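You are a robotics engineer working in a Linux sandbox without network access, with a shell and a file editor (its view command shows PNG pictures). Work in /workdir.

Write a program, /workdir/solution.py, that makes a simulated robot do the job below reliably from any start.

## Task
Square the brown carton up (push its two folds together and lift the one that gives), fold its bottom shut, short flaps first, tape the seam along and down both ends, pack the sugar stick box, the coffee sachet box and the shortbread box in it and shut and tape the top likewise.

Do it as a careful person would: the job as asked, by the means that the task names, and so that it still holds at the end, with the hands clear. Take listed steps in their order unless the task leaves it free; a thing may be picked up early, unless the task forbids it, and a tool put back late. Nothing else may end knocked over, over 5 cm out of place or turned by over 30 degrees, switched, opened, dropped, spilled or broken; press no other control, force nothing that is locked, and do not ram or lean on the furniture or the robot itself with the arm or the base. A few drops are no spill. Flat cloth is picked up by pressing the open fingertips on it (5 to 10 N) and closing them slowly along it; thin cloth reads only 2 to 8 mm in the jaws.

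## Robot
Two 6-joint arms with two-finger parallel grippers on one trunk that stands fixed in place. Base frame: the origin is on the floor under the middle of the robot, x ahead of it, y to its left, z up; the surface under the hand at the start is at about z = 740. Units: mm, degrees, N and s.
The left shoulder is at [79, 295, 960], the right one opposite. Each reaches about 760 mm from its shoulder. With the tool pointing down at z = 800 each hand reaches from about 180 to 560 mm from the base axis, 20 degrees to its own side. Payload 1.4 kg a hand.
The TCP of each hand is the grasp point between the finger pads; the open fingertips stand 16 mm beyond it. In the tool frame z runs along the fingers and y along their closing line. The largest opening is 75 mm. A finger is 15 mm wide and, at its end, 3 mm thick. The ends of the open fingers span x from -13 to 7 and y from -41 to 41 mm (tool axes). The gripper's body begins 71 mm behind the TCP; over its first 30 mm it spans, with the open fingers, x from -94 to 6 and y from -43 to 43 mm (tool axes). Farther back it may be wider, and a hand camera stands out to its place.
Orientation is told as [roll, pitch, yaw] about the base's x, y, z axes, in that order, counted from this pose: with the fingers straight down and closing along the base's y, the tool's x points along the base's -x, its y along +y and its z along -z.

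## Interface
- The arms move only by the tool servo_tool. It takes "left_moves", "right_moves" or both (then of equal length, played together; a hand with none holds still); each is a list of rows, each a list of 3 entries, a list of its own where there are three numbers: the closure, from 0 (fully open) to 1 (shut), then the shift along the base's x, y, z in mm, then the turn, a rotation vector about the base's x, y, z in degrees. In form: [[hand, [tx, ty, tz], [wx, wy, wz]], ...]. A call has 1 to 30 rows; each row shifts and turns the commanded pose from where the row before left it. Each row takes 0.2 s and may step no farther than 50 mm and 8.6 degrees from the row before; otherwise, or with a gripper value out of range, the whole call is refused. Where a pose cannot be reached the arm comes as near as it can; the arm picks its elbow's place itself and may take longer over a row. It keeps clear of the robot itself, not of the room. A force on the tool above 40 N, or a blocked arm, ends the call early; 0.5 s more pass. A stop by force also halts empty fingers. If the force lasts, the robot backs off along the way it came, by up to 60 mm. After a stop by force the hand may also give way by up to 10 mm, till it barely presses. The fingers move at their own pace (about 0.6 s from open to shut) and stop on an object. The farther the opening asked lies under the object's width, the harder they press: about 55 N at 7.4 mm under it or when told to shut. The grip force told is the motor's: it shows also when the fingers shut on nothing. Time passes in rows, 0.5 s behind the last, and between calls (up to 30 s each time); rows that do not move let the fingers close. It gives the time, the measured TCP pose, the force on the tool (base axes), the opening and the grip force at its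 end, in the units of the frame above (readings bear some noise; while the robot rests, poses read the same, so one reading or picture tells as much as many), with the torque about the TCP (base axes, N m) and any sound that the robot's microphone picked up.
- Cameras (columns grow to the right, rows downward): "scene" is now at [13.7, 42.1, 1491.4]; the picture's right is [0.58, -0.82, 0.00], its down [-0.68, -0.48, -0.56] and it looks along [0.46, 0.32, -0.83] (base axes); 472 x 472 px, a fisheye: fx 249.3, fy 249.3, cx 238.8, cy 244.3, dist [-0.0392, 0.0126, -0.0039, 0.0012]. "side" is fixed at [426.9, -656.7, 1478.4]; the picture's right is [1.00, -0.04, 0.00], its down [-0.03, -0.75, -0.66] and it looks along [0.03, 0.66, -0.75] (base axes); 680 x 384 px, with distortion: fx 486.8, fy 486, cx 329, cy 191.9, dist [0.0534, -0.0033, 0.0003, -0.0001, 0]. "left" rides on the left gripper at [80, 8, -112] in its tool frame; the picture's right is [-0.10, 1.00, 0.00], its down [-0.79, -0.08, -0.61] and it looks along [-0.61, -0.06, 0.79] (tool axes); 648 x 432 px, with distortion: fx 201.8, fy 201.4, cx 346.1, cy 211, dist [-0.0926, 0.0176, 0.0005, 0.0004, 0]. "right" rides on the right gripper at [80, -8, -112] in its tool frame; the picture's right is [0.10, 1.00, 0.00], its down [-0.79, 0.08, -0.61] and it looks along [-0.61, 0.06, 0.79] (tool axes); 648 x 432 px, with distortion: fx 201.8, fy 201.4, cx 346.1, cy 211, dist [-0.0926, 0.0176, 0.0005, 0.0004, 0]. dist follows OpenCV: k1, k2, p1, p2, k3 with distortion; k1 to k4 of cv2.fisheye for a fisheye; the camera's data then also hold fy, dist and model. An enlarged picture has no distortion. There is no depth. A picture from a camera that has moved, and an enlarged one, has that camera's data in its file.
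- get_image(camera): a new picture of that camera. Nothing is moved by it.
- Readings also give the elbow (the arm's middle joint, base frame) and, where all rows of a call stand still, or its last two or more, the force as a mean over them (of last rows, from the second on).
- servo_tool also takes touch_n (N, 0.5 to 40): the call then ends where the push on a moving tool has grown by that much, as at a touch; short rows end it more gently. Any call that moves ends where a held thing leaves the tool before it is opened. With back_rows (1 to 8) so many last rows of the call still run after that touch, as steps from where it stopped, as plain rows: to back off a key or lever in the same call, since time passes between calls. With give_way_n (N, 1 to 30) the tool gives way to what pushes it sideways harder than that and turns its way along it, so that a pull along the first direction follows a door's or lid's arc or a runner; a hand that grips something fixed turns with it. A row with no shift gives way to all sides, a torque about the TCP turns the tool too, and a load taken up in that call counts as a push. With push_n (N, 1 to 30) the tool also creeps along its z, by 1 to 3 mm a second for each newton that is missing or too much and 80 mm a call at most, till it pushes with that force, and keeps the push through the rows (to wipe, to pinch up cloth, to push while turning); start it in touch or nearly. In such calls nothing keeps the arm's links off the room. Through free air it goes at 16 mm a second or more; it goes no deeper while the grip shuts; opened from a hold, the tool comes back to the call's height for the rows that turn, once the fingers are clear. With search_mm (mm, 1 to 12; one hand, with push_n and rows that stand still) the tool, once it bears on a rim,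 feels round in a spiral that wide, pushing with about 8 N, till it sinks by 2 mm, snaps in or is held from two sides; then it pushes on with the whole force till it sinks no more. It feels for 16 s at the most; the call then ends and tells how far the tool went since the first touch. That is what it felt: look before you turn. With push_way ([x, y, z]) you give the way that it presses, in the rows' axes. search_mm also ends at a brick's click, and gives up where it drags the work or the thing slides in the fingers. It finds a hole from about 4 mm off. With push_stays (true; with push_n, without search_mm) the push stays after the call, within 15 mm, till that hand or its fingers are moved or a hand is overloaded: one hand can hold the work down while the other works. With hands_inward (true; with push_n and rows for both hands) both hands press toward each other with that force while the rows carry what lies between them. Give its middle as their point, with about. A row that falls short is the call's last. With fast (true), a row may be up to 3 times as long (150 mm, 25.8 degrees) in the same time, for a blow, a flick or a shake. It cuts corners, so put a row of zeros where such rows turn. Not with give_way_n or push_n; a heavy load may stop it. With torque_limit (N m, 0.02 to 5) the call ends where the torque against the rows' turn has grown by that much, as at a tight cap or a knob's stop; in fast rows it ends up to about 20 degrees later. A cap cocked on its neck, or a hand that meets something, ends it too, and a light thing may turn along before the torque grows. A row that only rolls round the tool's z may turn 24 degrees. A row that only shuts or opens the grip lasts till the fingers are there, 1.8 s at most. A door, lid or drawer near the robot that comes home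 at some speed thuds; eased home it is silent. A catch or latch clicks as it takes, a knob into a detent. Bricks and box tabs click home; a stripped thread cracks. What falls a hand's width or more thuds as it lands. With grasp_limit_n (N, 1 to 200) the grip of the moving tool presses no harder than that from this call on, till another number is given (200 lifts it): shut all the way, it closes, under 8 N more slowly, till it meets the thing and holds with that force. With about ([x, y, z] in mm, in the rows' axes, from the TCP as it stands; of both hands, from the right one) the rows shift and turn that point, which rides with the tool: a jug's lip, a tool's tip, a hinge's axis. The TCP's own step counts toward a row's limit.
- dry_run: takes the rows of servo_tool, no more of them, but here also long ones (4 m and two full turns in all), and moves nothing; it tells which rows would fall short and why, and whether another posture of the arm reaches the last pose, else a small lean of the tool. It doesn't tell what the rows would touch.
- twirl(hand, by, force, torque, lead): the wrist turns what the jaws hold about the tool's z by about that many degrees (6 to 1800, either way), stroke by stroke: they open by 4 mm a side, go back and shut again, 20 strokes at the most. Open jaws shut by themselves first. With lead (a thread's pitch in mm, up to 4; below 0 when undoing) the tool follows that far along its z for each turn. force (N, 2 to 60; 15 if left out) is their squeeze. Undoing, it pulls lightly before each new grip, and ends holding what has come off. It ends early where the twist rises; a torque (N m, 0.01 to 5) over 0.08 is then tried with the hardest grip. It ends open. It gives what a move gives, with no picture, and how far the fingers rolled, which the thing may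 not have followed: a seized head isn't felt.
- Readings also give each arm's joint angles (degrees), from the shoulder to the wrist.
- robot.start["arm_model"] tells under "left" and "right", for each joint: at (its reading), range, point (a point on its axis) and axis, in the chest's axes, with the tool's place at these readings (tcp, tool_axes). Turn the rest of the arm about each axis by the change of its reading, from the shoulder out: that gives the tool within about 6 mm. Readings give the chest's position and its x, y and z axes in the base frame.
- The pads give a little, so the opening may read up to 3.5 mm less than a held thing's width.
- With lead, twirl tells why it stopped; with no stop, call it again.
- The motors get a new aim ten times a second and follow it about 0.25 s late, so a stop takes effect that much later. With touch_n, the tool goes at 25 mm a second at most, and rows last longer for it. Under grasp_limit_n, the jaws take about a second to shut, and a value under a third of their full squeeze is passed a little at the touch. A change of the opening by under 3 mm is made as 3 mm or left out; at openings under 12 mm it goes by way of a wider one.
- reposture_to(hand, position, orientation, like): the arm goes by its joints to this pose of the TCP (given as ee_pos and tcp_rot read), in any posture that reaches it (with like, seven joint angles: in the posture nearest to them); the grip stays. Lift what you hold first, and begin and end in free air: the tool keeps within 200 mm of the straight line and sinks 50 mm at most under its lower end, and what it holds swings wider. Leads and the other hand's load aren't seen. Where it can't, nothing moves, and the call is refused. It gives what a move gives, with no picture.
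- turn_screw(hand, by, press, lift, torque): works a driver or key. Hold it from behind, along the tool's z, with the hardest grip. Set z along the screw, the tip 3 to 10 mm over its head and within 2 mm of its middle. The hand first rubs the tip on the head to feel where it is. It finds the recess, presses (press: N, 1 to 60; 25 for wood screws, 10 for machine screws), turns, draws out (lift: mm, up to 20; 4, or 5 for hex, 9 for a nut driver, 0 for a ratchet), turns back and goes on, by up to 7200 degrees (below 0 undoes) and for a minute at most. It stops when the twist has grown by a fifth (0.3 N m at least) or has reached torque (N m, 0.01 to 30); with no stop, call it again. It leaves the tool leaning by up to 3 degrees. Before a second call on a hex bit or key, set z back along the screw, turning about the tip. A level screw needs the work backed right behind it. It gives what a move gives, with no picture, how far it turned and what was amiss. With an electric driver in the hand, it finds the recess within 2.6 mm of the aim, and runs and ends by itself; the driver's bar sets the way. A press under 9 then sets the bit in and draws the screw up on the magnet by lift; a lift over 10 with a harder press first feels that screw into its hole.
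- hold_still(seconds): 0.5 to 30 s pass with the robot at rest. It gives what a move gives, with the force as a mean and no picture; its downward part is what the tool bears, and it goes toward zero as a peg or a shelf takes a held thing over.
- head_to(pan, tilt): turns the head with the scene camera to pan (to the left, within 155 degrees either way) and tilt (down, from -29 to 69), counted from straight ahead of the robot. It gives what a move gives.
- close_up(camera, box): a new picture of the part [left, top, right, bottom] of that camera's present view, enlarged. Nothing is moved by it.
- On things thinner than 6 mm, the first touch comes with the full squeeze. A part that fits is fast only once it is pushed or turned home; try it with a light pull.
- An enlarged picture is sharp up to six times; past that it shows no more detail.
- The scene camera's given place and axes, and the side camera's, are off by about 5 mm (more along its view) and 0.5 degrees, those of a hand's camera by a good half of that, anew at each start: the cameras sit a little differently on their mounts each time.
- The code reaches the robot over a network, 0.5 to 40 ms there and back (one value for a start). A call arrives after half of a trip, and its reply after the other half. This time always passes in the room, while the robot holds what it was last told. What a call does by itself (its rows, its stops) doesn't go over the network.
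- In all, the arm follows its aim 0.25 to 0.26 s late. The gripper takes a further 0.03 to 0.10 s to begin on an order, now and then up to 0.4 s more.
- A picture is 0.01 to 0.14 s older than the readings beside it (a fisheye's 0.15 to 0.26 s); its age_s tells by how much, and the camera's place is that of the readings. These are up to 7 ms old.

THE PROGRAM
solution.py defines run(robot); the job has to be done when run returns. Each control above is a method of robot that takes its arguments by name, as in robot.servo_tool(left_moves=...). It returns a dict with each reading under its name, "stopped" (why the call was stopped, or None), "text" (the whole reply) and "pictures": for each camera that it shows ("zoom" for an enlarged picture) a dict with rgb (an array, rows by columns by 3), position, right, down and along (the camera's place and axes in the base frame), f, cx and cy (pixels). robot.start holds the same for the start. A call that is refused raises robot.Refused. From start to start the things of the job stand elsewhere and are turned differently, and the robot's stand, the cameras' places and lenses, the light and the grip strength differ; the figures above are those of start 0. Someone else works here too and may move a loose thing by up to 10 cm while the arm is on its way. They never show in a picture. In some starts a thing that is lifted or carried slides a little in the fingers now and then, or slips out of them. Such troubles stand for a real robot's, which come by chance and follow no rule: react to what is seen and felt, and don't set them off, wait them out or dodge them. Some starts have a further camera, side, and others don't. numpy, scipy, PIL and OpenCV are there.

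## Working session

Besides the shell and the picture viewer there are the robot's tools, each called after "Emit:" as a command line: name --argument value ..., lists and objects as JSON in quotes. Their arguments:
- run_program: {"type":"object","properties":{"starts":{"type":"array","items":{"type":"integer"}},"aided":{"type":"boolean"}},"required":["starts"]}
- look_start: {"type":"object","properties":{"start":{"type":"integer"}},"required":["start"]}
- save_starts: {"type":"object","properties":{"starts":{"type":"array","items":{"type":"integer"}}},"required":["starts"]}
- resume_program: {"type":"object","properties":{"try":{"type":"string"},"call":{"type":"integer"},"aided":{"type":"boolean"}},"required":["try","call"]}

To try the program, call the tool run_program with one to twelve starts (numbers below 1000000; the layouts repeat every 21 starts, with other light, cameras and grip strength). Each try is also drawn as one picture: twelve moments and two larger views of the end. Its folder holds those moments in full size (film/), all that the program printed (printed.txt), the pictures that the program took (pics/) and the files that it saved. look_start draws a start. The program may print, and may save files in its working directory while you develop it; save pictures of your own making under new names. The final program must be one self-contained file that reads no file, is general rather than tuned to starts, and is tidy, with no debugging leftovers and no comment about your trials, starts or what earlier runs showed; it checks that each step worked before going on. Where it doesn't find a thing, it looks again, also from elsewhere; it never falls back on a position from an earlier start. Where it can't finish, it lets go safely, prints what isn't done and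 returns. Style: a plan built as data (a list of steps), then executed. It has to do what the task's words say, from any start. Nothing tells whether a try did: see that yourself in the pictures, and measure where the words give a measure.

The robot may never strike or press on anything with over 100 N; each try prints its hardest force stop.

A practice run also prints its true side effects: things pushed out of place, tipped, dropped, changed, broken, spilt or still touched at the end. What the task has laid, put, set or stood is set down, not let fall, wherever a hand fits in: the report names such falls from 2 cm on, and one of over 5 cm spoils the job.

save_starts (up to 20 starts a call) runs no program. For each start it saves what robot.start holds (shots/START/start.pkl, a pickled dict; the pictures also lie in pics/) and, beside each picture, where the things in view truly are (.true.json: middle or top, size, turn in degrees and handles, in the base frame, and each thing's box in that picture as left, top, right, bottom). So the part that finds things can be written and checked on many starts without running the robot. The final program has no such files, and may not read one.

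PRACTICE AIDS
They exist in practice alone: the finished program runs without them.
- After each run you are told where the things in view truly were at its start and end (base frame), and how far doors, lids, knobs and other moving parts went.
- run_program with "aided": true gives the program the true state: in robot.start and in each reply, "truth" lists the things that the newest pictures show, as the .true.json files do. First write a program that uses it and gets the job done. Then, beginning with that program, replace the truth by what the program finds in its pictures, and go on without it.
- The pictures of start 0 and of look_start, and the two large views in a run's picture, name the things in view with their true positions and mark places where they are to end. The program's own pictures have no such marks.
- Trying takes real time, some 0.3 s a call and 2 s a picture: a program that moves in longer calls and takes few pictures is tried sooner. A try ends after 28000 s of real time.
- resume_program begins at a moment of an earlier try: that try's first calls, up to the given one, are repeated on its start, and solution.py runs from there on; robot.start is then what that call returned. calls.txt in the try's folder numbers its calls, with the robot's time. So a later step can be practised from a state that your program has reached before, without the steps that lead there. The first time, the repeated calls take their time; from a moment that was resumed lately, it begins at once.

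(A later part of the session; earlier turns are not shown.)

```bash
cd /workdir; sed -n 380,720p src/e_job.py; cat src/f_run.py
```

```text
                return
            carton = self.approach(self.see_carton, lambda carton: fingers(carton, 40))
            place = self.squaring_place()
            beyond = carton.between(place, 2)
            self.together([fingers(carton, 8), fingers(carton, 0, 8)], step=9)
            self.together([fingers(carton.between(place, k), 0, 8, beyond) for k in np.linspace(0, 1, 6)], step=10)
            self.together([fingers(place, 0, 8), fingers(place), fingers(place, 40)], step=12)
            self.carton = place
        raise Trouble('the carton does not come to its place')

    def square_up(self):
        """Push the two folds together, lift the one that gives, and crease the tube well past square."""
        left, right = self.left, self.right

        def hands(carton):
            """Where the left fold is to be pushed to, the finger that stops it there, and the one by the right fold."""
            a, away = carton.a, np.cross(Z, carton.a)
            reach = LENGTH / 2 + WIDTH / 2 * cos_sin(carton.corner)[0]
            stop = carton.at(-reach - 14) * [1, 1, 0] + TABLE * Z
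            upright = pointing(-Z, -away)
            leaning = left.eased(touching(stop - 3 * a, -Z, rot(away, -32) @ upright), TIP, 14).R
            return stop, touching(stop - 3 * a, -Z, leaning), touching(stop + (2 * reach + 36) * a, -Z, rot(away, -4) @ upright)

        def waiting(carton):
            _, backing, lifter = hands(carton)
            return {left: backing.shifted(35 * Z), right: lifter.shifted(35 * Z)}

        carton = self.approach(self.see_carton, waiting)
        a, away = carton.a, np.cross(Z, carton.a)
        stop, backing, lifter = hands(carton)
        R = lifter.R
        self.move({left: [backing.shifted(8 * Z), backing.pushing(-4 * Z), backing.pushing(-14 * Z)],
                   right: [lifter.shifted(8 * Z), lifter.pushing(-3 * Z)]}, step=8)
        backing = replace(backing, p=self.body.measured(left).p)
        lifter = lifter.shifted((self.body.measured(right).p - lifter.p) * Z)
        self.go(right, lifter.shifted(1.5 * Z), lifter.shifted(1.5 * Z - 31 * a).pushing(-4 * a), step=7)
        lifter = replace(lifter, p=self.body.measured(right).p * [1, 1, 0] + lifter.p * Z)
        spot = np.array([0, 5, 4.0])
        hinge = lifter.p + R @ spot - (WIDTH + 7) * a - 8.5 * Z
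        for force, lift in ((12, 10), (18, 15), (23, 19), (26, 23), (26, 33)):
            self.move({left: [backing.pushing(0.7 * force * a - 14 * Z)] * 3,
                       right: [lifter.shifted(lift * Z).pushing(-force * a, spot)] * 3}, step=10)

        def fold(angle):
            c, s = cos_sin(angle)
            return hinge + WIDTH * (a * c + Z * s)

        def squeeze(angle):
            return np.interp(angle, (15, 30, 45, 60, 90), (21, 14, 9, 5.5, 2.5))

        def raising(angle):
            axes = rot(a, np.interp(angle, (30, 90), (0, 26))) @ R
            return placed(fold(angle) + 2 * Z, axes, spot).pushing(unit(stop - fold(angle)) * squeeze(angle), spot)

        def raise_fold(angles):
            self.move({left: [backing.pushing(0.7 * squeeze(angle) * a - min(14, 4 + squeeze(angle)) * Z) for angle in angles],
                       right: [raising(angle) for angle in angles]}, step=12)

        def creasing(angle, share, down, side):
            axes = rot(a, 26 + 6 * share) @ rot(away, -41 * share + max(0, angle - 90) / 4) @ R
            contact = spot + share * np.array([0, 1, -6])
            place = fold(angle) + BOARD * cos_sin(angle)[1] * a + 2 * Z
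            return placed(place, axes, contact).pushing(-side * cos_sin(angle)[1] * a - down * Z, contact)

        raise_fold(range(15, 46, 3))
        if (self.body.measured(right).p - right.pose.p) @ a > 16:
            self.go(right, *[placed(fold(angle) + 25 * a, R, spot) for angle in (45, 30, 15, 5)], step=12)
            raise Trouble('the fold did not give')
        raise_fold(range(50, 91, 5))
        self.go(right, *[creasing(90, k, 2 + 6 * k * k, 2.5) for k in np.linspace(.1, 1, 10)], step=10)
        self.go(left, backing.shifted(10 * Z - 12 * a), backing.shifted(100 * Z - 60 * a), step=15)
        self.carton = replace(carton, corner=135.0).standing_at(stop + (LENGTH / 2 - 60) * a)
        self.park(left)
        self.go(right, *[creasing(angle, 1, 8, 2.5) for angle in np.linspace(90, 140, 10)], step=10)
        self.body.wait(20)
        self.go(right, *[creasing(angle, 1, 3.5, 1) for angle in np.linspace(140, 95, 8)], step=10)
        self.go(right, right.pose.relaxed().shifted(40 * a + 50 * Z), step=12)
        self.carton = replace(carton, corner=92.0).standing_at(stop + LENGTH / 2 * a)
        self.park(right)
        if not 72 < self.see_carton().corner < 112:
            raise Trouble('the carton does not stay square')

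    def hook_flap(self):
        """Raise the lying carton's upper flap on one finger until the jaws can shut on it; gives the carton then."""
        left, hooked = self.left, 35.0

        def tipped(carton, by):
            """The carton tipped about its far edge, and drawn a little nearer."""
            c, s = cos_sin(by)
            shift = np.cross(Z, carton.a) * (carton.foot * (1 - c) + (WIDTH / 2 + BOARD) * s - by / 2)
            return replace(carton, tip=90 - by).standing_at(carton.centre + shift)

        def under(carton, by):
            R = by_handle(tipped(carton, hooked)).R
            return Pose(by_handle(tipped(carton, by)).p + np.interp(by, (0, hooked), (-12, JAWS / 2 - 4)) * R[:, 1], R, OPEN)

        carton = self.approach(self.see_carton, lambda carton: {left: under(carton, 0).backed(75)})
        self.go(left, under(carton, 0).backed(70), *[under(carton, by) for by in np.linspace(0, hooked, 5)], step=14)
        pose = by_handle(tipped(carton, hooked))
        self.shut_on_flap(left, *[pose.shifted((1 - k) * (JAWS / 2 - 4) * pose.R[:, 1]).gripping(k) for k in np.linspace(.15, 1, 7)])
        return tipped(carton, hooked)

    def take_handle(self):
        carton = self.approach(self.see_carton, lambda carton: {self.left: by_handle(carton).backed(75).gripping(OPEN)})
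        self.take_flap(self.left, by_handle(carton))
        return carton

    def stand_up(self):
        """Take the lying carton by its upper flap and stand it with that end up."""
        left, pose = self.left, by_handle(self.see_carton())
        start = self.take_handle() if min(left.margin(pose), left.margin(pose.backed(75))) > 6 else self.hook_flap()
        end = start.between(STATION, 1)
        path = [by_handle(start.between(end, k)).shifted(22 * min(1, 4 * k) * Z).pushing(1.2 * Z) for k in np.linspace(0, 1, 9)[1:]]
        self.go(left, *path, step=20, turn=4)
        self.go(left, by_handle(end), step=8)
        self.leave_flap(left)
        self.carton = end
        self.park()
        if self.see_carton().tip:
            raise Trouble('the carton does not stand')

    def move_gun(self, goal):
        """Carry the gun low over the table to another place."""
        right = self.right
        gun = self.approach(self.see_gun, lambda gun: {right: gun_grasp(gun, FROM_BEHIND).backed(80).gripping(OPEN)})
        self.take_gun(gun, FROM_BEHIND)
        end = gun_grasp(goal, FROM_BEHIND)
        self.go(right, right.bearing(right.pose.shifted(15 * Z)), right.bearing(end.shifted(15 * Z)), end, turn=5)
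        self.leave_gun(goal)

    def take_gun(self, gun, hold):
        right, pose = self.right, gun_grasp(gun, hold)
        self.go(right, pose.backed(70).gripping(OPEN), pose.gripping(OPEN))
        self.go(right, pose.gripping(HALF), pose, grasp_limit_n=200)
        if not 17 < self.body.opening(right) < 28:
            raise Trouble('the right hand has not got the gun')
        right.load = np.c_[in_hand(GUN_BALLS[:, :3], hold), GUN_BALLS[:, 3]]
        right.weight, right.mass_centre, self.gun = GUN_WEIGHT, in_hand(GUN_MASS, hold), None

    def leave_gun(self, place):
        right, pose = self.right, self.right.pose.relaxed().gripping(0.2)
        self.go(right, pose, pose, pose.shifted(80 * Z))
        right.load, right.weight, self.gun = np.zeros((0, 4)), 0.0, place

    def gun_stand(self):
        return on_table(max(455, self.room.front + 145), -422, 55, GUN_SIZE)

    def lay_gun_ready(self):
        self.move_gun(self.gun_stand())
        self.park()

    def put_gun_back(self):
        self.move_gun(self.gun_home)
        self.park()

    def fold_left_flap(self):
        """Bring the carton to its place, and bend the left flap in so far that it stays shut."""
        left, right = self.left, self.right
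        carton = self.carton = replace(self.take_handle().between(STATION, 1), corner=90.0)
        self.go(left, by_handle(carton, -4), step=10, turn=3)
        self.travel(right, by_right_flap(carton).backed(75).gripping(OPEN))
        self.take_flap(right, by_right_flap(carton))
        self.bend(right, lambda angle: by_right_flap(carton, angle), 0, 22)
        carton.flaps = dict(carton.flaps, right=22.0)
        self.leave_flap(left)
        self.travel(left, on_left_flap(carton, 0, 0, 35))
        carton.flaps['left'] = 146.0
        self.push_flap(left, partial(on_left_flap, carton), 0, 146)
        self.body.wait(15)
        self.go(left, *[on_left_flap(carton, angle, 0, 4) for angle in np.linspace(146, 80, 5)],
                on_left_flap(carton, 60, 0, 30), on_left_flap(carton, 30, 0, 50), step=12)
        carton.flaps['left'] = 86.0

    def fold_right_flap(self):
        """Hold the right flap down until the front flap has come over it."""
        left, right, carton = self.left, self.right, self.carton
        self.travel(left, by_long_flap(carton, 'front').backed(75).gripping(OPEN))
        self.take_flap(left, by_long_flap(carton, 'front'))
        self.bend(right, lambda angle: by_right_flap(carton, angle), 22, 10)
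        self.leave_flap(right, 60)
        carton.flaps['right'] = 10.0
        self.travel(right, on_right_flap(carton, 10, 0, 28))
        carton.flaps['right'] = 98.0
        self.push_flap(right, partial(on_right_flap, carton), 10, 98)
        self.body.wait(8)
        self.bend(left, lambda angle: by_long_flap(carton, 'front', angle), 0, 32)
        self.go(right, on_right_flap(carton, 90, 0, 4), right.eased(on_right_flap(carton, 90).shifted(85 * Z), TIP), step=15)
        carton.flaps['right'] = 86.0
        self.crease('front', 32)

    def fold_long_flaps(self):
        """Press the front flap down, then the back one; the left hand ends up holding both."""
        left, right, carton = self.left, self.right, self.carton
        self.travel(left, by_long_flap(carton, 'back').backed(75).gripping(OPEN))
        self.take_flap(left, by_long_flap(carton, 'back'))
        self.travel(right, on_front_flap(carton, 36, 0, 30))
        carton.flaps['front'] = 90.0
        self.push_flap(right, partial(on_front_flap, carton), 38, 90)
        self.go(right, on_front_flap(carton, 90, 12), step=8)
        self.crease('back', 0)
        self.travel(left, on_back_flap(carton, 38, 0, 22))
        carton.flaps['back'] = 90.0
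        self.go(left, *[on_back_flap(carton, *stage) for stage in ((40, 1), (55, 4), (72, 6), (90, 6))], step=8)
        self.go(left, left.firmly(over_both_flaps(carton), -Z))
        self.go(right, on_front_flap(carton, 80, 0, 20), on_front_flap(carton, 60, 0, 40), step=25)

    def roller(self, u, above, lean, force=0 * Z, across=0.0):
        """The right hand's pose that has the gun's roller at a place by the carton's top."""
        spot, hold = self.gun_in_hand
        pose = placed(self.carton.on_top(u, across, above) + self.offset + self.trim, hanging(-self.carton.a, lean) @ hold, spot)
        return self.right.bearing(pose).pushing(force, spot)

    def draw(self, *stages, step=8):
        """Lead the roller through stages. Where it strays, trim the aim; where it bears on the carton, note the surface."""
        self.go(self.right, *[self.roller(*stage) for stage in stages], step=step)
        hand, pose = self.body.measured(self.right), self.right.pose
        error = pose.p - self.trim - hand.p + (pose.R - hand.R) @ self.gun_in_hand[0]
        if np.linalg.norm(error) > 35:
            raise Trouble('the tape gun is held back')
        push = unit(stages[-1][3]) if len(stages[-1]) > 3 else 0 * Z
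        self.offset = self.offset - push * (error @ push)
        self.trim = self.trim + 0.8 * (error - push * (error @ push))
        return np.linalg.norm(error)

    def bring_roller(self, *stages):
        """Draw through the air, until the roller is really at the last stage."""
        for _ in range(4):
            if self.draw(*stages) < 3.5:
                return
            stages = stages[-1:]

    def lift_gun(self):
        """Take the gun, and find how it sits in the fingers by setting its roller on the top, off the seam."""
        right = self.right
        gun = self.approach(self.see_gun, lambda gun: {right: gun_grasp(gun, FROM_AHEAD).backed(80).gripping(OPEN)})
        self.take_gun(gun, FROM_AHEAD)
        self.go(right, *[right.bearing(right.pose.shifted(height * Z)) for height in (40, 90)])
        self.gun_in_hand = in_hand(GUN_ROLLER, FROM_AHEAD), FROM_AHEAD
        self.offset = self.trim = 0 * Z
        self.travel(right, self.roller(85, 50, 12, across=-48))
        self.go(right, self.roller(85, 25, 12, across=-48), self.roller(85, 2, 12, -2 * Z, -48), step=7)
        self.body.wait(1)
        hand, (spot, hold) = self.body.measured(right), self.gun_in_hand
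        point, axes = self.eyes.roller(hand.p + hand.R @ spot, hand.R @ hold.T, self.see_carton())
        self.gun_in_hand = hand.R.T @ (point - hand.p), axes.T @ hand.R
        self.go(right, self.roller(90, 35, 12, across=-40), self.roller(175, 35, 0), self.roller(170, -40, -22))

    def tape_seam(self):
        """Draw tape up the right end, along the seam and down the left end."""
        left, carton, draw = self.left, self.carton, self.draw
        a, n, end = carton.a, carton.n, LENGTH / 2 + BOARD + ROLLER_RADIUS
        self.bring_roller((end + 14, -46, -22))
        draw((end, -46, -22), (end, -46, -22, -5 * a))
        draw((end, -20, -22, -5 * a), step=5)
        self.go(self.right, self.roller(end, 8, -22, -5 * a), self.roller(end, 24, -22, -4 * a), step=5)
        self.bring_roller((100, 30, -10), (100, 24, 18))
        draw((100, 8, 18), (100, 8, 18), (100, 12, 18, -2 * Z), (100, 12, 18, -6 * Z), step=5)
        draw((110, 12, 18, -6 * Z), step=4)
        draw((74, 12, 22, -6 * Z), (44, 12, 25, -6 * Z))
        lifted = over_both_flaps(carton)
        hold = placed(carton.on_top(-30, 68, 3), tilted(carton.yaw - 45, 52, -45))
        self.go(left, lifted.shifted(-35 * a), lifted.shifted(40 * n - 70 * a + 20 * Z).gripping(HALF),
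                hold.shifted(70 * n - 60 * a + 35 * Z), hold.shifted(20 * n + 35 * Z), hold.shifted(15 * Z),
                left.firmly(hold, -Z), step=25)
        draw((-36, 12, 35, -6 * Z))
        draw((-114, 12, 48, -6 * Z))
        self.bring_roller((-116, 18, 50), (-end - 14, 20, 52))
        self.bring_roller((-end - 12, -14, 54))
        draw((-end, -14, 54), (-end, -14, 54, 5.2 * a))
        draw((-end, -32, 54, 5.2 * a), step=5)
        draw((-end, -50, 54, 5.2 * a), step=5)
        self.go(self.right, self.roller(-end, -50, 35, 3 * a), turn=3)
        draw((-end - 30, -50, 35))
        self.go(left, hold.shifted(15 * Z), hold.shifted(70 * n - 60 * a + 35 * Z))
        self.park(left)

    def rest_gun(self):
        right, stand = self.right, self.gun_stand()
        pose = gun_grasp(stand, FROM_AHEAD)
        self.travel(right, pose.shifted(90 * Z))
        self.go(right, right.bearing(pose.shifted(25 * Z)), pose.shifted(2 * Z), step=15)
        self.leave_gun(stand)
        self.park()

    def lay_down(self):
        """Squeeze the taped carton by its ends and tip it over backward, its open end toward the robot."""
        left, right = self.left, self.right

        def squeezing(carton, back, height, force=0.0, gap=0.0):
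            point = carton.at(0, back - 50) * [1, 1, 0] + (TABLE + height) * Z
            axes = {left: tilted(carton.yaw - 42, 62, 30), right: tilted(carton.yaw + 112, 60, 75)}
            return {arm: touching(point + arm.sign * (LENGTH / 2 + BOARD + gap) * carton.a, -arm.sign * carton.a, R)
                    .pushing(force * (Z / 15 - arm.sign * carton.a)) for arm, R in axes.items()}

        def follow(stages, step):
            self.together([squeezing(carton, *stage) for stage in stages], step=step)

        carton = self.approach(self.see_carton, lambda carton: squeezing(carton, 0, 122, 0, 40))
        follow([(0, 122, 0, 4), (0, 122, 10)], 8)
        follow([(5, 175, 10), (15, 200, 10), (25, 200, 10), (35, 185, 10), (60, 135, 10)], 6)
        follow([(60, 138), (60, 148, 0, 40)], 8)
        middle = carton.at(0, 15)
        self.carton = Carton(middle[0], middle[1], carton.yaw, tip=90.0, floored=True)
        self.park()
        if self.see_carton().tip != 90:
            raise Trouble('the carton has not tipped over')


PLAN = [
    ('look round', Job.survey),
    ('set the goods ready', Job.tidy_goods),
    ('slide the carton into place', Job.slide_carton),
    ('square the carton up', Job.square_up),
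    ('stand it bottom up', Job.stand_up),
    ('lay the tape gun ready', Job.lay_gun_ready),
    ('fold the left bottom flap', Job.fold_left_flap),
    ('fold the right bottom flap', Job.fold_right_flap),
    ('fold the long bottom flaps', Job.fold_long_flaps),
    ('take the tape gun', Job.lift_gun),
    ('tape the bottom', Job.tape_seam),
    ('lay the tape gun aside', Job.rest_gun),
    ('lay the carton down', Job.lay_down),
    ('stand it upright', Job.stand_up),
    *[(f'pack the {name}', Job.pack, name) for name in GOODS],
    ('fold the left top flap', Job.fold_left_flap),
    ('fold the right top flap', Job.fold_right_flap),
    ('fold the long top flaps', Job.fold_long_flaps),
    ('take the tape gun again', Job.lift_gun),
    ('tape the top', Job.tape_seam),
    ('lay the tape gun down', Job.rest_gun),
    ('put the tape gun back', Job.put_gun_back),
]


def run(robot):
    job = Job(robot)
    for name, step, *arguments in PLAN:
        try:
            step(job, *arguments)
        except Trouble as trouble:
            print(f'Could not {name}: {trouble}')
            return
```

```bash
cd /workdir; cat src/d_eyes.py src/dev_hook.py; cat build.py pr.sh; cat looks.py vis.py v/c2.py
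```

```text
# ---------------------------------------------------------------- seeing

# log(red / green) and log(green / blue) of each material, less those of the table's wood
COLOURS = {'wood': (0, 0), 'card': (.08, .09), 'grey': (-.12, -.23), 'blue': (-.5, -.62), 'green': (-.55, .13),
           'red': (.65, -.13), 'orange': (.36, .7)}


def climb(score, start, steps, rounds=200):
    """The parameters near a start at which a score is highest, and that score."""
    simplex = np.asarray(start, float) + np.r_[np.zeros((1, len(steps))), np.diag(steps)]
    best = minimize(lambda p: -score(p), start, method='Nelder-Mead',
                    options=dict(initial_simplex=simplex, xatol=.25, fatol=np.inf, maxfev=rounds))
    return best.x, -best.fun


class View:
    """An enlarged picture of the head camera, and the material that each of its pixels shows."""

    def __init__(self, picture, mount, wood=None):
        self.picture = picture
        self.position = picture['position'] + mount[:3]
        self.axes = turned(mount[3:]) @ np.c_[picture['right'], picture['down'], picture['along']]
        self.middle, self.focal = np.array([picture['cx'], picture['cy']]), picture['f']
        red, green, blue = cv2.split(np.log(cv2.GaussianBlur(picture['rgb'].astype(np.float32), (0, 0), 1.1) + 3))
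        self.light, self.tone = green, np.dstack([red - green, green - blue])
        self.wood = wood

    @cached_property
    def material(self):
        return np.argmin([((self.tone - self.wood[:2] - colour) ** 2).sum(2) for colour in COLOURS.values()], 0)

    def shows(self, *materials):
        return np.isin(self.material, [list(COLOURS).index(name) for name in materials])

    def cardness(self):
        """From -1 on wood to 1 on card, which is a little redder for its yellowness."""
        redness = (self.tone - self.wood[:2]) @ [1, -.45]
        return np.where(self.shows('wood', 'card'), np.clip(redness / .019 - 1, -1, 1), -1)

    def pixels(self, points):
        local = (points - self.position) @ self.axes
        return self.middle + self.focal * local[..., :2] / local[..., 2:]

    def at_height(self, pixels, z):
        rays = np.insert((pixels - self.middle) / self.focal, 2, 1, -1) @ self.axes.T
        return self.position + rays * (z - self.position[2]) / rays[..., 2:]

    def cover(self, solids):
        """The pixels that convex solids, each given by its corners, take up."""
        mask = np.zeros(self.light.shape, np.uint8)
        for solid in solids:
            cv2.fillConvexPoly(mask, cv2.convexHull((self.pixels(solid) * 16).astype(np.int32)), 1, shift=4)
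        return mask

    def total(self, evidence, solids):
        return cv2.mean(evidence, mask := self.cover(solids))[0] * cv2.countNonZero(mask)
# ======== development only
import sys,pickle,warnings,types,traceback
warnings.simplefilter('ignore'); np.set_printoptions(precision=1,suppress=True,linewidth=200)
sys.path.insert(0,'/workdir')
from lib0 import project as _project
EDGE=dict(enumerate([(250,735),(260,520),(200,600),(245,530),(295,440),(330,530),(240,600),(210,620),(340,470),(205,500),(265,550),(225,520),(300,520),(205,600),(340,540),(270,500),(270,500),(200,520),(230,600),(215,600),(270,460)]))
import builtins
LOG=open('log.txt','w')
def print(*a,**k): builtins.print(*a,file=LOG,flush=True)
D=types.SimpleNamespace(n=0,T={},job=None,looks=[],states={},start=None)
def note(reply):
    for t in reply.get('truth',[]): D.T[t['name'].replace('brown carton ','')]=dict(t,n=D.n)
def true_carton(guess=None):
    T=D.T; g=lambda k:np.array(T[k]['centre'],float)
    if not all(k in T for k in ('back wall','brown carton','back top flap','back bottom flap')): return None
    C=(g('back wall')+g('brown carton'))/2
    d=g('back wall')-g('brown carton'); t=np.array(T['back wall']['axis'],float); corner=180-T['back wall']['now']
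    if 'back top flap' in T and 'back bottom flap' in T: t=unit(np.array(T['back top flap']['pivot'])-T['back bottom flap']['pivot'])
    a=np.array(T['back top flap']['axis'],float) if 'back top flap' in T else a
    a=unit(a)*np.sign(a@toward(-65)); yaw=heading(a); floored=guess.floored if guess else False
    end='top' if floored else 'bottom'; t=unit(g('back '+end+' flap') if 0 else np.array(T['back '+end+' flap']['pivot'])-g('back wall'))
    tip=np.degrees(np.arctan2(-t@np.cross(Z,a),t[2])); n=np.cross(t,a)
    if (g('back wall')-g('brown carton'))@n<0: d=-d
    if abs(corner-90)>1.5 and (d@a>0)!=(corner<90): corner=180-corner
    flaps={}
    for k in SIDES:
        f=T.get(f'{k} {end} flap')
        if f and (k=='front' or k+' wall' in T):
            v=g(k+' wall' if k!='front' else 'brown carton')-C
            if k in('left','right'): side='right' if v@a>0 else 'left'
            else: side='back' if v@n>0 else 'front'
            flaps[side]=f['now']
    c=Carton(C[0],C[1],yaw,tip,corner,floored,dict(dict.fromkeys(SIDES,0.),**flaps)); c.z=C[2]; c.roll=np.degrees(np.arcsin(a[2])); return c
def cstr(c):
    if c is None: return '?'
    return f"({c.x:.0f},{c.y:.0f}) yaw {c.yaw:.0f}"+(f" tip {c.tip:.0f}" if abs(c.tip)>1.5 else '')+(f" roll {c.roll:.0f}" if abs(getattr(c,'roll',0))>1.5 else '')+(f" dz {c.z-c.centre[2]:.0f}" if abs(getattr(c,'z',c.centre[2])-c.centre[2])>3 else '')+(f" al {c.corner:.0f}" if abs(c.corner-90)>2.5 else '')+' '+' '.join(f'{k[0]}{v:.0f}' for k,v in c.flaps.items() if abs(v)>1.5)
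def true_box(name,size):
    t=D.T[name]; return on_table(*t['centre'][:2],t['yaw'],size)
def record(kind,pic,guess):
    b=D.job.body; D.looks.append(dict(kind=kind,n=D.n,pic={k:v for k,v in pic.items() if k!='rgb'},png=cv2.imencode('.png',pic['rgb'])[1],truth={k:v for k,v in D.T.items() if v['n']==D.n},guess=plain(guess),reading={k:v for k,v in b.reading.items() if k not in('pictures','truth','text')},load=[a.load for a in b.arms],step=D.step))
def plain(x):
    if isinstance(x,dict): return {k:plain(v) for k,v in x.items()}
    if isinstance(x,list): return [plain(v) for v in x]
    if hasattr(x,'__dataclass_fields__'): return ('__',type(x).__name__,{k:plain(getattr(x,k)) for k in x.__dataclass_fields__})
    return x
def unplain(x):
    if isinstance(x,dict): return {k:unplain(v) for k,v in x.items()}
    if isinstance(x,list): return [unplain(v) for v in x]
    if isinstance(x,tuple) and len(x)==3 and isinstance(x[0],str) and x[0]=='__': return globals()[x[1]](**unplain(x[2]))
    return x
@dataclass
class TrueRoom:
    front: float
    left: float
    fixtures: list
class TruthEyes:
    def __init__(s,body): s.body=body; s.view=None
    def face_table(s):
        s.body.call('head_to',pan=-8,tilt=52); s.view=s.body.call('get_image',camera='scene')['pictures']['scene']; record('view',s.view,None)
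    def see_fingertips(s):
        for a in s.body.arms: m=s.body.measured(a); s.shot('tip '+a.side,m.p+m.R@TIP,39,None)
    def shot(s,kind,P,half,guess):
        u,v=_project(s.view,P)[0]; u,v=np.clip([u,v],half,472-half)
        record(kind,s.body.call('close_up',camera='scene',box=[int(u-half),int(v-half),int(u+half),int(v+half)])['pictures']['zoom'],guess)
    def room(s):
        s.shot('room',[500,-80,740],190,None); c=np.array(D.T['back wall']['centre'])
        import json,glob
        best=min((np.linalg.norm(np.array(t['centre'])-c),k) for k in range(21) for f in glob.glob(f'/workdir/shots/{k}/pics/*.true.json') for t in json.load(open(f))['things'] if t['name']=='brown carton back wall')
        return TrueRoom(*EDGE[best[1]],[])
    def carton(s,guess):
        s.shot('carton',guess.centre if guess else [450,-180,740],85 if guess else 120,guess); c=true_carton(guess)
        return Carton(c.x,c.y,c.yaw,90. if c.tip>45 else 0.,c.corner,c.floored,c.flaps)
    def goods(s,names,guess):
        s.shot('goods',[500,150,740],115,guess); return {k:true_box(k,GOODS[k]) for k in names}
    def gun(s,guess):
        s.shot('gun',guess.centre if guess else [520,-500,760],60 if guess else 90,guess)
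        if D.T.get('red tape gun',{}).get('n')!=D.n: print('    gun not in view')
        return true_box('red tape gun',GUN_SIZE)
    def roller(s,point,axes,carton):
        s.shot('roller',point+60*Z,55,[point,axes]); P,G=true_gun(axes)
        print('    roller true-read (u,n,z)',(P-point)@carton.axes,'turn',turn_between(axes,G)@carton.axes,'true',(P-carton.on_top())@carton.axes)
        return P,G
def true_gun(axes):
    t=D.T['red tape gun']; c=np.array(t['centre'],float); d=unit(c-np.array(t['handles'][0]))
    from scipy.optimize import least_squares
    def res(w):
        G=turned(w)@axes; v=G[:,1] if abs(G[2,1])<abs(G[2,0]) else G[:,0]
        return np.r_[(G@unit([94,18,0])-d)*57,np.degrees(np.arccos(G[2,2]))-t['tilt'],w*[.05,.05,.5]]
    G=turned(least_squares(res,np.zeros(3)).x)@axes; return c+G@GUN_ROLLER,G
def roller_str(job):
    b=job.body; m=b.measured(b.right); spot,hold=job.gun_in_hand; c=true_carton(job.carton); out=f" rol{((m.p+m.R@spot-c.on_top())@c.axes).round()}"
    if 'look' in OPT:
        job.eyes.shot('tape',m.p+m.R@spot,70,None); P,G=true_gun(m.R@hold.T); out+=f" true{((P-c.on_top())@c.axes).round()} turn{(turn_between(m.R@hold.T,G)@c.axes).round()}"
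    if OPT.get('look')=='2' and (m.p+m.R@spot-c.on_top())@c.a>30:
        if not hasattr(D,'side'): D.side=b.call('get_image',camera='side')['pictures']['side']
        u,v=_project(D.side,c.on_top(110))[0]; b.call('close_up',camera='side',box=[int(u-57),int(v-40),int(u+57),int(v+40)])
    return out
if OPT.get('eyes','truth')=='truth': Eyes=TruthEyes
_call=Body.call
def call(s,name,**k):
    D.n+=1; r=_call(s,name,**k); note(r); return r
Body.call=call
_play=Body.play
def play(s,*a):
    r=_play(s,*a)
    if r[0]: print('  stop',D.n,r[0][:110])
    return r
Body.play=play
_move=Body.move
def move(s,paths,**k):
    f=sys._getframe(1); names=[]
    while f:
        if f.f_code.co_name not in('go','move','travel','run','<module>') and f.f_code.co_filename==move.__code__.co_filename: names.append(f'{f.f_code.co_name}:{f.f_lineno}')
        f=f.f_back
    s.sounds0=len(s.sounds)
    try: _move(s,paths,**k)
    except Trouble as e: print('  !!',D.n,names[:2],str(e)[:60]); raise
    if any(n.split(':')[0] in OPT.get('v','').split(',') for n in names) and 'park' not in str(names):
        print('  ',D.n,names[0].split(':')[0][:9],cstr(true_carton(D.job.carton)),*[f'e{a.side[0]}{(s.measured(a).p-a.pose.p).round()}' for a in paths],s.sounds[s.sounds0:].replace('heard:',''),roller_str(D.job) if 'tape_seam' in str(names) and s.right in paths else '',tip_str(D.job,list(paths)[0]) if 'push_flap' in names[0] else '')
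Body.move=move
def tip_str(job,arm):
    c=true_carton(job.carton); side='front' if 'long' in D.step else arm.side; f=c.flap(side); m=job.body.measured(arm); P=m.p+m.R@TIP-f.hinge; an=c.flaps[side]
    return f"tip r{P@f.along(an):.0f} h{P@f.outward(an):.0f} n{P@c.n:.0f}"
def post_mortem(job):
    b=job.body; P=job.carton.centre if job.carton else [450,-100,800]
    for cam,h in (('scene',90),('side',150)):
        try:
            u,v=_project(b.call('get_image',camera=cam)['pictures'][cam],P)[0]; b.call('close_up',camera=cam,box=[int(max(u-h,0)),int(max(v-h*.8,0)),int(u+h),int(min(v+h*.8,384))])
        except Exception as e: print('no',cam)
def run(robot):
    try: run1(robot)
    finally:
        pickle.dump(D.looks,open('looks.pkl','wb')); LOG.close(); L=open('log.txt').read().split('\n')
        builtins.print(*[l[:150] for l in L if l[:1] in 'FT!' and l][-4:],'|',*[l[:60] for l in L if l[:1].isdigit()][-1:],'| stops',sum(l.startswith('  stop') for l in L))
def run1(robot):
    note(robot.start); job=D.job=Job(robot); first=0; D.n=0; D.step=''
    if 'resume' in OPT:
        tr,n=OPT['resume'].split(':'); S=pickle.load(open(f'/workdir/runs/{tr}/states.pkl','rb')); D.states={k:v for k,v in S.items() if k<=int(n)}; st=unplain(S[int(n)]); D.n=int(n); first=st['next']; D.T=dict(st['T'],**D.T)
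        job.__dict__.update(st['job']); job.eyes.__dict__.update(st['eyes'])
        for a,x in zip(job.body.arms,st['arms']): a.__dict__.update(x)
    for i,(name,step,*arguments) in list(enumerate(PLAN))[first:int(OPT.get('upto',99))]:
        D.step=name
        try: step(job,*arguments)
        except Trouble as trouble:
            print(f'FAILED {name}: {trouble} |',D.n,cstr(true_carton(job.carton))); post_mortem(job); return
        except Exception: traceback.print_exc(file=LOG); return
        c=true_carton(job.carton); extra=''
        if name.startswith('pack') and c: t=D.T[arguments[0]]; extra=f"{(np.array(t['centre'])-c.centre)@c.axes} yaw {wrapped(t['yaw']-c.yaw,180):.0f} tilt {t['tilt']}"
        print(f'{i} #{D.n} t={job.body.reading["time_s"]:.0f} {name}:',cstr(c),extra,job.body.sounds.replace('heard:','').replace(', ',' ') if 'tape_seam' not in OPT.get('v','') else ''); job.body.sounds=''
        D.states[D.n]=plain(dict(next=i+1,T=dict(D.T),job={k:v for k,v in job.__dict__.items() if k not in('body','left','right','go','move','eyes')},eyes={k:v for k,v in job.eyes.__dict__.items() if k!='body'},arms=[dict(a.__dict__) for a in job.body.arms]))
        pickle.dump(D.states,open('states.pkl','wb'))
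import sys
parts=['a_geom','b_arms','c_things','d_eyes','e_job']
def source(extra=()):
    import os
    return ''.join(open(f'/workdir/src/{p}.py').read() for p in parts+list(extra) if os.path.exists(f'/workdir/src/{p}.py'))
if __name__=='__main__':
    # build.py final | build.py dev [k=v ...]
    if sys.argv[1]=='final': s=source(['f_run'])
    else: s=source(['f_run'])+'\n\nOPT='+repr(dict(a.split('=',1) for a in sys.argv[2:]))+'\n'+open('/workdir/src/dev_hook.py').read()
    open('/workdir/solution.py','w').write(s)
    for a in sys.argv[2:]:
        if a.startswith('exp='): open('/workdir/solution.py','a').write('\n'+open(a[4:]).read())
#!/bin/bash
# pr.sh [prefix] : log of the newest run(s)
for d in $(ls -d runs/${1:-$(ls runs | tail -1)}*); do echo "== $d"; cut -c1-190 $d/log.txt | sed 's/  */ /g;s/\. / /g;s/\.\]/]/g;s/\[ /[/g'; done
import pickle,cv2,numpy as np,sys,glob
def looks(run):
    L=pickle.load(open(f'/workdir/runs/{run}/looks.pkl','rb'))
    for l in L:
        if 'png' in l: l['pic']['rgb']=cv2.imdecode(l['png'],1)
    return L
def sheet(ims,cols,path='/workdir/v/a.png',scale=1,labels=None):
    ims=[cv2.resize(np.ascontiguousarray(i),None,fx=scale,fy=scale,interpolation=cv2.INTER_AREA if scale<1 else cv2.INTER_CUBIC) for i in ims]; h=max(i.shape[0] for i in ims); w=max(i.shape[1] for i in ims)
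    S=np.zeros((h*-(-len(ims)//cols),w*cols,3),np.uint8)
    for k,i in enumerate(ims):
        if labels: cv2.putText(i,str(labels[k]),(2,11),0,.42,(255,255,0),1)
        S[k//cols*h:k//cols*h+i.shape[0],k%cols*w:k%cols*w+i.shape[1]]=i
    cv2.imwrite(path,S[...,::-1])
import sys; sys.path.insert(0,'/workdir')
from dry2 import *
from looks import *
import time
H=open('/workdir/src/dev_hook.py').read()
D=types.SimpleNamespace(T={})
exec(H[H.index('def true_carton'):H.index('def record')]+H[H.index('def unplain'):H.index('@dataclass\nclass TrueRoom')]+H[H.index('def true_gun'):H.index('def roller_str')])
def withtruth(L,T=None):
    D.T=dict(T or {})
    for l in L:
        D.T.update(l['truth']); l['g']=unplain(l['guess']); g=l['g'] if isinstance(l['g'],Carton) else None
        if g is None and l['kind']!='carton': g=next((unplain(k['guess']) for k in L if k['kind']=='carton' and k['n']>=l['n']-1 and k['guess']),None)
        l['c']=true_carton(g) if l['truth'] else None; l['T']=dict(D.T)
    return L
def woodof(l):
    v=View(l['pic'],np.zeros(6)); m=v.cover([on_table(550,100,0,(380,700,1)).points()])>0
    return np.r_[np.median(v.tone[m],0),np.median(v.light[m])]
def draw(im,v,solids,col=(0,255,255)):
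    im=np.ascontiguousarray(im.copy())
    for s in solids: cv2.polylines(im,[cv2.convexHull((v.pixels(s)*16).astype(np.int32))],True,col,1,cv2.LINE_AA,4)
    return im
GC=dict(zip(GOODS,('blue','red','green')))
def truecam(L):
    """camera mount that makes true things fit"""
    wood=woodof([l for l in L if l['kind']=='goods'][0]); terms=[]
    for l in L:
        if not l['truth']: continue
        v=View(l['pic'],np.zeros(6),wood)
        if l['kind']=='goods' and len(terms)<6:
            for k in GOODS:
                t=l['T'][k]; terms.append((l['pic'],(v.shows(GC[k])*2.-1)*~v.shows('grey'),[on_table(*t['centre'][:2],t['yaw'],GOODS[k]).points()]))
        if l['kind']=='carton' and l['reading']['left_ee_pos'][1]>480 and l['reading']['right_ee_pos'][1]<-480 and l['c']:
            terms.append((l['pic'],v.cardness(),[b.points() for b in l['c'].panels()]))
    vs=[View(p,np.zeros(6),wood) for p,_,_ in terms]; base=[(v.position,v.axes) for v in vs]
    def score(m):
        t=0
        for v,(p,A),(_,e,s) in zip(vs,base,terms): v.position=p+m[:3]; v.axes=turned(m[3:]/10)@A; t+=v.total(e,s)/np.sqrt(len(s))
        return t-(m**2).sum()*.5
    m=np.zeros(6)
    for k in range(3): m,_=climb(score,m,np.full(6,5.-k),400)
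    return np.r_[m[:3],m[3:]/10],wood
import sys; sys.path.insert(0,'/workdir')
from vis import *
ims=[]; C={}
for r in ['104_start0','104_start5','104_start6','104_start10']:
    L=withtruth(looks(r)); m,wood=truecam(L); C[r]=(m,wood); print(r,m[:3],m[3:].round(2).tolist(),wood)
    l=[l for l in L if l['kind']=='carton' and l['c']][-3]; v=View(l['pic'],m,wood); ims.append(draw(l['pic']['rgb'],v,[b.points() for b in l['c'].panels()]))
    for l in [l for l in L if l['kind'].startswith('tip')]:
        v=View(l['pic'],m,wood); h=l['kind'][4:]; rd=l['reading']; R=Rotation.from_euler('xyz',rd[h+'_tcp_rot'],degrees=True).as_matrix()@DOWN
        Hn=geo.hand(h,np.array(rd[h+'_ee_pos']),R,0); ims.append(draw(l['pic']['rgb'],v,[np.r_[Hn['f+'],Hn['f+tip']],np.r_[Hn['f-'],Hn['f-tip']],Hn['rail']]))
pickle.dump(C,open('v/cams.pkl','wb')); sheet(ims,5,scale=.8)
```

```bash
cd /workdir; sed -i 's/\]\[-3\]/][-1]/' v/c2.py; python3 v/c2.py; cat dry2.py | head -80; cat geo.py | head -60; cat lib0.py | head -40
```

```text
104_start0 [-2.6  2.2  8.1] [0.11, -0.16, -0.17] [0.2 0.3 4.9]
104_start5 [-1.7 -1.7  4. ] [-0.12, 0.34, 0.09] [0.2 0.3 5.1]
104_start6 [ -0.1 -12.2   8.1] [0.52, 0.27, -0.4] [0.1 0.3 5. ]
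104_start10 [-16.2 -22.3  21.2] [0.4, -0.3, 0.52] [0.1 0.3 5.2]
"""offline run of the plan with a fake robot and perfect eyes"""
import sys,json,glob,types,warnings; sys.path.insert(0,'/workdir'); warnings.simplefilter('ignore')
import build,numpy as np
from scipy.spatial import cKDTree
import geo
M=types.ModuleType('sol'); sys.modules['sol']=M; exec(compile(build.source(),'sol','exec'),M.__dict__); globals().update({k:v for k,v in M.__dict__.items() if not k.startswith('__')})
np.set_printoptions(precision=1,suppress=True,linewidth=200)
EDGE=dict(enumerate([(250,735),(260,520),(200,600),(245,530),(295,440),(330,530),(240,600),(210,620),(340,470),(205,500),(265,550),(225,520),(300,520),(205,600),(340,540),(270,500),(270,500),(200,520),(230,600),(215,600),(270,460)]))
def truth(s):
    T={}
    for f in glob.glob(f'/workdir/shots/{s}/pics/*.true.json'):
        for t in json.load(open(f))['things']: T[t['name']]=t
    return T
def flat_truth(T):
    if 'brown carton left wall' in T and 'brown carton right wall' in T:
        l,r=[np.array(T['brown carton '+k+' wall']['centre']) for k in ('left','right')]; c=(l+r)/2
        return Carton(c[0],c[1],heading(r-l),90.,2.)
    for side,u in (('front',-85),('left',-120),('right',120),('back',85)):
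        for end,t in (('bottom',-92),('top',92)):
            k=f'brown carton {side} {end} flap'
            if k in T:
                yaw=wrapped(heading(T[k]['axis'])+90,180)-90; c=np.array(T[k]['centre'])-u*toward(yaw)-t*toward(yaw+90); return Carton(c[0],c[1],yaw,90.,2.)
class FakeEyes:
    S=1
    def __init__(s,body): s.T=truth(s.S)
    def room(s): return types.SimpleNamespace(front=EDGE[s.S][0],left=EDGE[s.S][1],fixtures=[])
    def carton(s,g):
        if g: return g
        return flat_truth(s.T)
    def goods(s,names,g): return {k:g[k] if k in g else on_table(*s.T[k]['centre'][:2],s.T[k]['yaw'],GOODS[k]) for k in names}
    def gun(s,g): return g or on_table(602,-500,18,GUN_SIZE)
    def roller(s,p,a,c): return p,a
    def __getattr__(s,n): return lambda *a,**k: True
M.Eyes=FakeEyes
def gap(L,R):
    A=geo.hand('left',L.p,L.R,75*(1-L.grip)); B=geo.hand('right',R.p,R.R,75*(1-R.grip)); fat=lambda k:16 if k in('wrist','fore') else 0
    if np.linalg.norm(L.p-R.p)>520: return (99,)
    return min((round(cKDTree(P).query(Q)[0].min()-fat(k)-fat(m)),k,m) for k,P in A.items() for m,Q in B.items())
class Fake:
    def __init__(s):
        s.t=0; s.start={'text':'','stopped':None,'pictures':{}}
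        for h,p in (('left',[330,220,1000]),('right',[270,-60,960])): s.start.update({h+'_ee_pos':p,h+'_tcp_rot':[0,0,0],h+'_grip_width':75})
    def servo_tool(s,**k):
        s.t+=.5+.2*max(len(k.get(h+'_moves',[])) for h in ('left','right')); return dict(s.start,text='heard: rip, snap')
    def hold_still(s,seconds): s.t+=seconds; return s.start
import os
LOG=[]; CHECK=True; FING='FING' in os.environ
_move=Body.move
def line():
    f=sys._getframe(2); out=[]
    while f:
        if f.f_code.co_filename=='sol' and f.f_code.co_name not in('go','move','travel'): out.append(f'{f.f_code.co_name}:{f.f_lineno}')
        f=f.f_back
    return '<'.join(out[:2])
def move(s,paths,**k):
    job=JOB[0]; where=line(); cur={a:a.pose for a in s.arms}; aim={a:a.aim for a in s.arms}; worst={'m':(99,),'gap':(99,),'body':(99,),'err':(0,),'gun':(99,),'handle':(99,)}; hit={}
    for i in range(max(map(len,paths.values()))):
        for a,p in paths.items():
            q=p[min(i,len(p)-1)]; m=a.margin(q); worst['m']=min(worst['m'],(round(m),a.side,i,'q%d'%np.argmin(np.minimum(a.joints(q)-JOINT_LOW,JOINT_HIGH-a.joints(q)))))
            if m<0: LOG.append((where,worst,hit)); raise Trouble(f'reach {where} {worst["m"]}')
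            prev=aim[a]; cur[a]=q; aim[a]=a.command(q); worst['err']=max(worst['err'],(round(np.linalg.norm(aim[a].p-q.p)),a.side))
            mid=Pose((prev.p+aim[a].p)/2,turned(turn_between(prev.R,aim[a].R)/2)@prev.R)
            worst['m']=min(worst['m'],(round(a.margin(aim[a])),a.side,i,'cmd'),(round(a.margin(mid)),a.side,i,'mid'))
            worst['body']=min(worst['body'],(round(min(geo.body(a.side,x.p,x.R) for x in (q,aim[a]))),a.side))
            if CHECK and job.carton and not (s.opening(a)<6 and q.grip==1 and s.holding.get(a)):
                Hn=geo.hand(a.side,q.p,q.R,75*(1-q.grip))
                for j,b in enumerate(job.carton.panels()):
                    for nm,P in Hn.items():
                        d=b.distance(P).min()
                        if nm[0]=='f' and nm!='fore':
                            if FING and d<2: key=f'{a.side[0]}F/{SIDES[j//3][0]}{"Wud"[j%3]}'; hit[key]=min(hit.get(key,99),round(d))
                        elif d<5: key=f'{a.side[0]}{nm}/{SIDES[j//3][0]}{"Wud"[j%3]}'; hit[key]=min(hit.get(key,99),round(d))
        if CHECK:
            worst['gap']=min(worst['gap'],gap(aim[s.left],aim[s.right]))
            if len(s.right.load):
                G=s.right.load; P=cur[s.right].p+G[:,:3]@cur[s.right].R.T; L=cur[s.left]
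                worst['gun']=min(worst['gun'],(round((cKDTree(np.concatenate(list(geo.hand('left',L.p,L.R,75*(1-L.grip)).values()))).query(P)[0]-G[:,3]).min()),))
                pl=s.left.chain(s.left.joints(L))[2]; Q=np.r_[np.linspace(pl[1],pl[2],15),np.linspace(pl[2],pl[3],15)]
                worst['handle']=min(worst['handle'],(round((cKDTree(Q).query(P)[0]-G[:,3]).min()-36),))
    LOG.append((where,worst,hit)); _move(s,paths,**k)
from kin import *
import cv2
def _seg(a,b,n): return np.linspace(a,b,n)
def hand(h,p,R,w=0.):
    """dict part -> points (base frame)"""
    s=SGN[h]; P={}
    for nm,sg in (('f+',1),('f-',-1)):
        pts=[]
        for z in np.linspace(16,-65,15):
            k=(16-z)/81; x0,x1=-8-86*k,7-k; th=3+22*k
            for x in np.linspace(x0,x1,7): pts.append([x,sg*w/2,z])
            for x,tt in ((x0,3+6*k),(x1,3+6*k),(x0*.7+x1*.3,th),(x0*.3+x1*.7,th)): pts.append([x,sg*(w/2+tt),z])
        pts=np.array(pts); P[nm+'tip']=pts[pts[:,2]>9]; P[nm]=pts[pts[:,2]<=9]
    P['rail']=np.array([[x,y,z] for x in np.linspace(-94,6,6) for y in np.linspace(-43,43,5) for z in (-71,-101)])
    an=np.linspace(0,2*np.pi,12,endpoint=False)
    P['body']=np.array([[-44+30*np.cos(a),30*np.sin(a),z] for a in an for z in (-115,-135,-155)])
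    P['cam']=np.r_[[[88+x,-8*s+y,-122+z] for x in (-13,13) for y in (-13,13) for z in (-13,13)],_seg([-14,0,-138],[75,-8*s,-125],6)]
    P={k:p+v@R.T for k,v in P.items()}
    if margin(h,p,R)>-15:
        sh,el,w5,W=fk(h,ik(h,p,R),True)[2]
        S=np.array([[x,y,z] for x in (-1,0,1) for y in (-1,0,1) for z in (-1,0,1) if x or y or z]); S=S/np.linalg.norm(S,axis=1)[:,None]
        P['wrist']=np.r_[W+42*S,w5+42*S,(W+w5)/2+42*S]; P['fore']=np.concatenate([w5+(el-w5)*k+35*S for k in (.2,.4,.6,.8,1)])
    return P
def box(c,R,size): return (np.asarray(c,float),np.asarray(R,float),np.asarray(size,float)/2)
def carton(c,B,al=90,fl={}):
    """c: centre of front wall's outer face; B columns a,t,n (n from front wall into tube); fl: lb,rb,fb,bb,lt,.. degrees"""
    a,t,n=B.T; x=np.radians(al); d=a*np.cos(x)+n*np.sin(x); e=n*np.cos(x)-a*np.sin(x); o=c+n*3.5; out={}
    W={'f':(o,a,-n,240,51),'b':(o+170*d,a,n,240,51),'l':(o-120*a+85*d,d,e,170,47),'r':(o+120*a+85*d,d,-e,170,47)}
    for k,(m,u,nn,L,hh) in W.items():
        out[k+'W']=box(m+nn*1.75,np.c_[u,t,nn],(L,101 if hh>50 else 94,3.5))
        for q,sg in (('b',-1),('t',1)):
            f=np.radians(fl.get(k+q,0)); v=sg*t*np.cos(f)-nn*np.sin(f); w=nn*np.cos(f)+sg*t*np.sin(f)
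            out[k+q]=box(m+sg*t*hh+v*43+w*1.75,np.c_[u,v,w],(L-6,86,3.5))
    return out
def sdist(P,bx):
    c,R,h=bx; d=abs((P-c)@R)-h
    return (np.linalg.norm(np.maximum(d,0),axis=1)+np.minimum(d.max(1),0)).min()
TABLE={'table':box([600,0,700],np.eye(3),(760,1600,80))}
def near(H,world,lim=8):
    out=[(round(sdist(P,bx)),k,n) for k,P in H.items() for n,bx in world.items()]
    return ' '.join(f'{k}/{n}:{d}' for d,k,n in sorted(out) if d<lim)
def handgap(A,Bb):
    from scipy.spatial import cKDTree
    return cKDTree(np.concatenate(list(A.values()))).query(np.concatenate(list(Bb.values())))[0].min()
def check(tag,world,lim=8,**hs):
    Hs={h:hand(h,*v) for h,v in hs.items()}
    print(tag,*[f'| {h[0]} m{margin(h,*hs[h][:2]):.0f} b{body(h,*hs[h][:2]):.0f} '+near(H,{**TABLE,**world},lim) for h,H in Hs.items()],f'| gap {handgap(*Hs.values()):.0f}' if len(Hs)>1 else '')
    return Hs
def draw(frames,path='v/a.png',sc=.55):
    ims=[]
    for world,Hs in frames:
        col=[]
        for (u,v,o) in ((-Y,X,(-500,150)),(-Y,Z,(-500,700)),(X,Z,(50,700))):
            im=np.full((int(560*sc),int(1000*sc),3),255,np.uint8); f=lambda P:np.c_[(P@u-o[0])*sc,im.shape[0]-(P@v-o[1])*sc].astype(np.int32)
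            for n,(c,R,h) in world.items():
                C=np.array([c+R@(h*[x,y,z]) for x in (-1,1) for y in (-1,1) for z in (-1,1)]); cv2.polylines(im,[cv2.convexHull(f(C))],True,(30,90,160),1)
            for h,H in Hs.items():
                for k,P in H.items():
                    if k!='fore': cv2.polylines(im,[cv2.convexHull(f(P))],True,(200,0,0) if h=='left' else (0,130,0),1)
            if v is Z: cv2.line(im,(0,int(im.shape[0]-40*sc)),(im.shape[1],int(im.shape[0]-40*sc)),(0,0,0))
import numpy as np, json, pickle, time, cv2
from scipy.spatial.transform import Rotation as Rot
def project(p, P):
    P=np.atleast_2d(np.asarray(P,float))-p['position']
    x,y,z=P@p['right'],P@p['down'],P@p['along']
    d=p.get('dist')
    if p.get('model')=='fisheye':
        r=np.hypot(x,y); th=np.arctan2(r,z); t2=th*th
        s=th*(1+d[0]*t2+d[1]*t2**2+d[2]*t2**3+d[3]*t2**4)/np.maximum(r,1e-9)
        u,v=x*s,y*s
    else:
        u,v=x/z,y/z
        if d is not None:
            r2=u*u+v*v; k=1+d[0]*r2+d[1]*r2**2+d[4]*r2**3
            u,v=u*k+2*d[2]*u*v+d[3]*(r2+2*u*u), v*k+d[2]*(r2+2*v*v)+2*d[3]*u*v
    return np.c_[p['cx']+p['f']*u,p['cy']+p.get('fy',p['f'])*v]
def zoom_at(robot,cam,pic,P,half):
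    u,v=project(pic,P)[0]
    h,w=pic['rgb'].shape[:2]
    hx=half*w/h
    return robot.close_up(camera=cam,box=[int(max(0,u-hx)),int(max(0,v-half)),int(min(w,u+hx)),int(min(h,v+half))])
```

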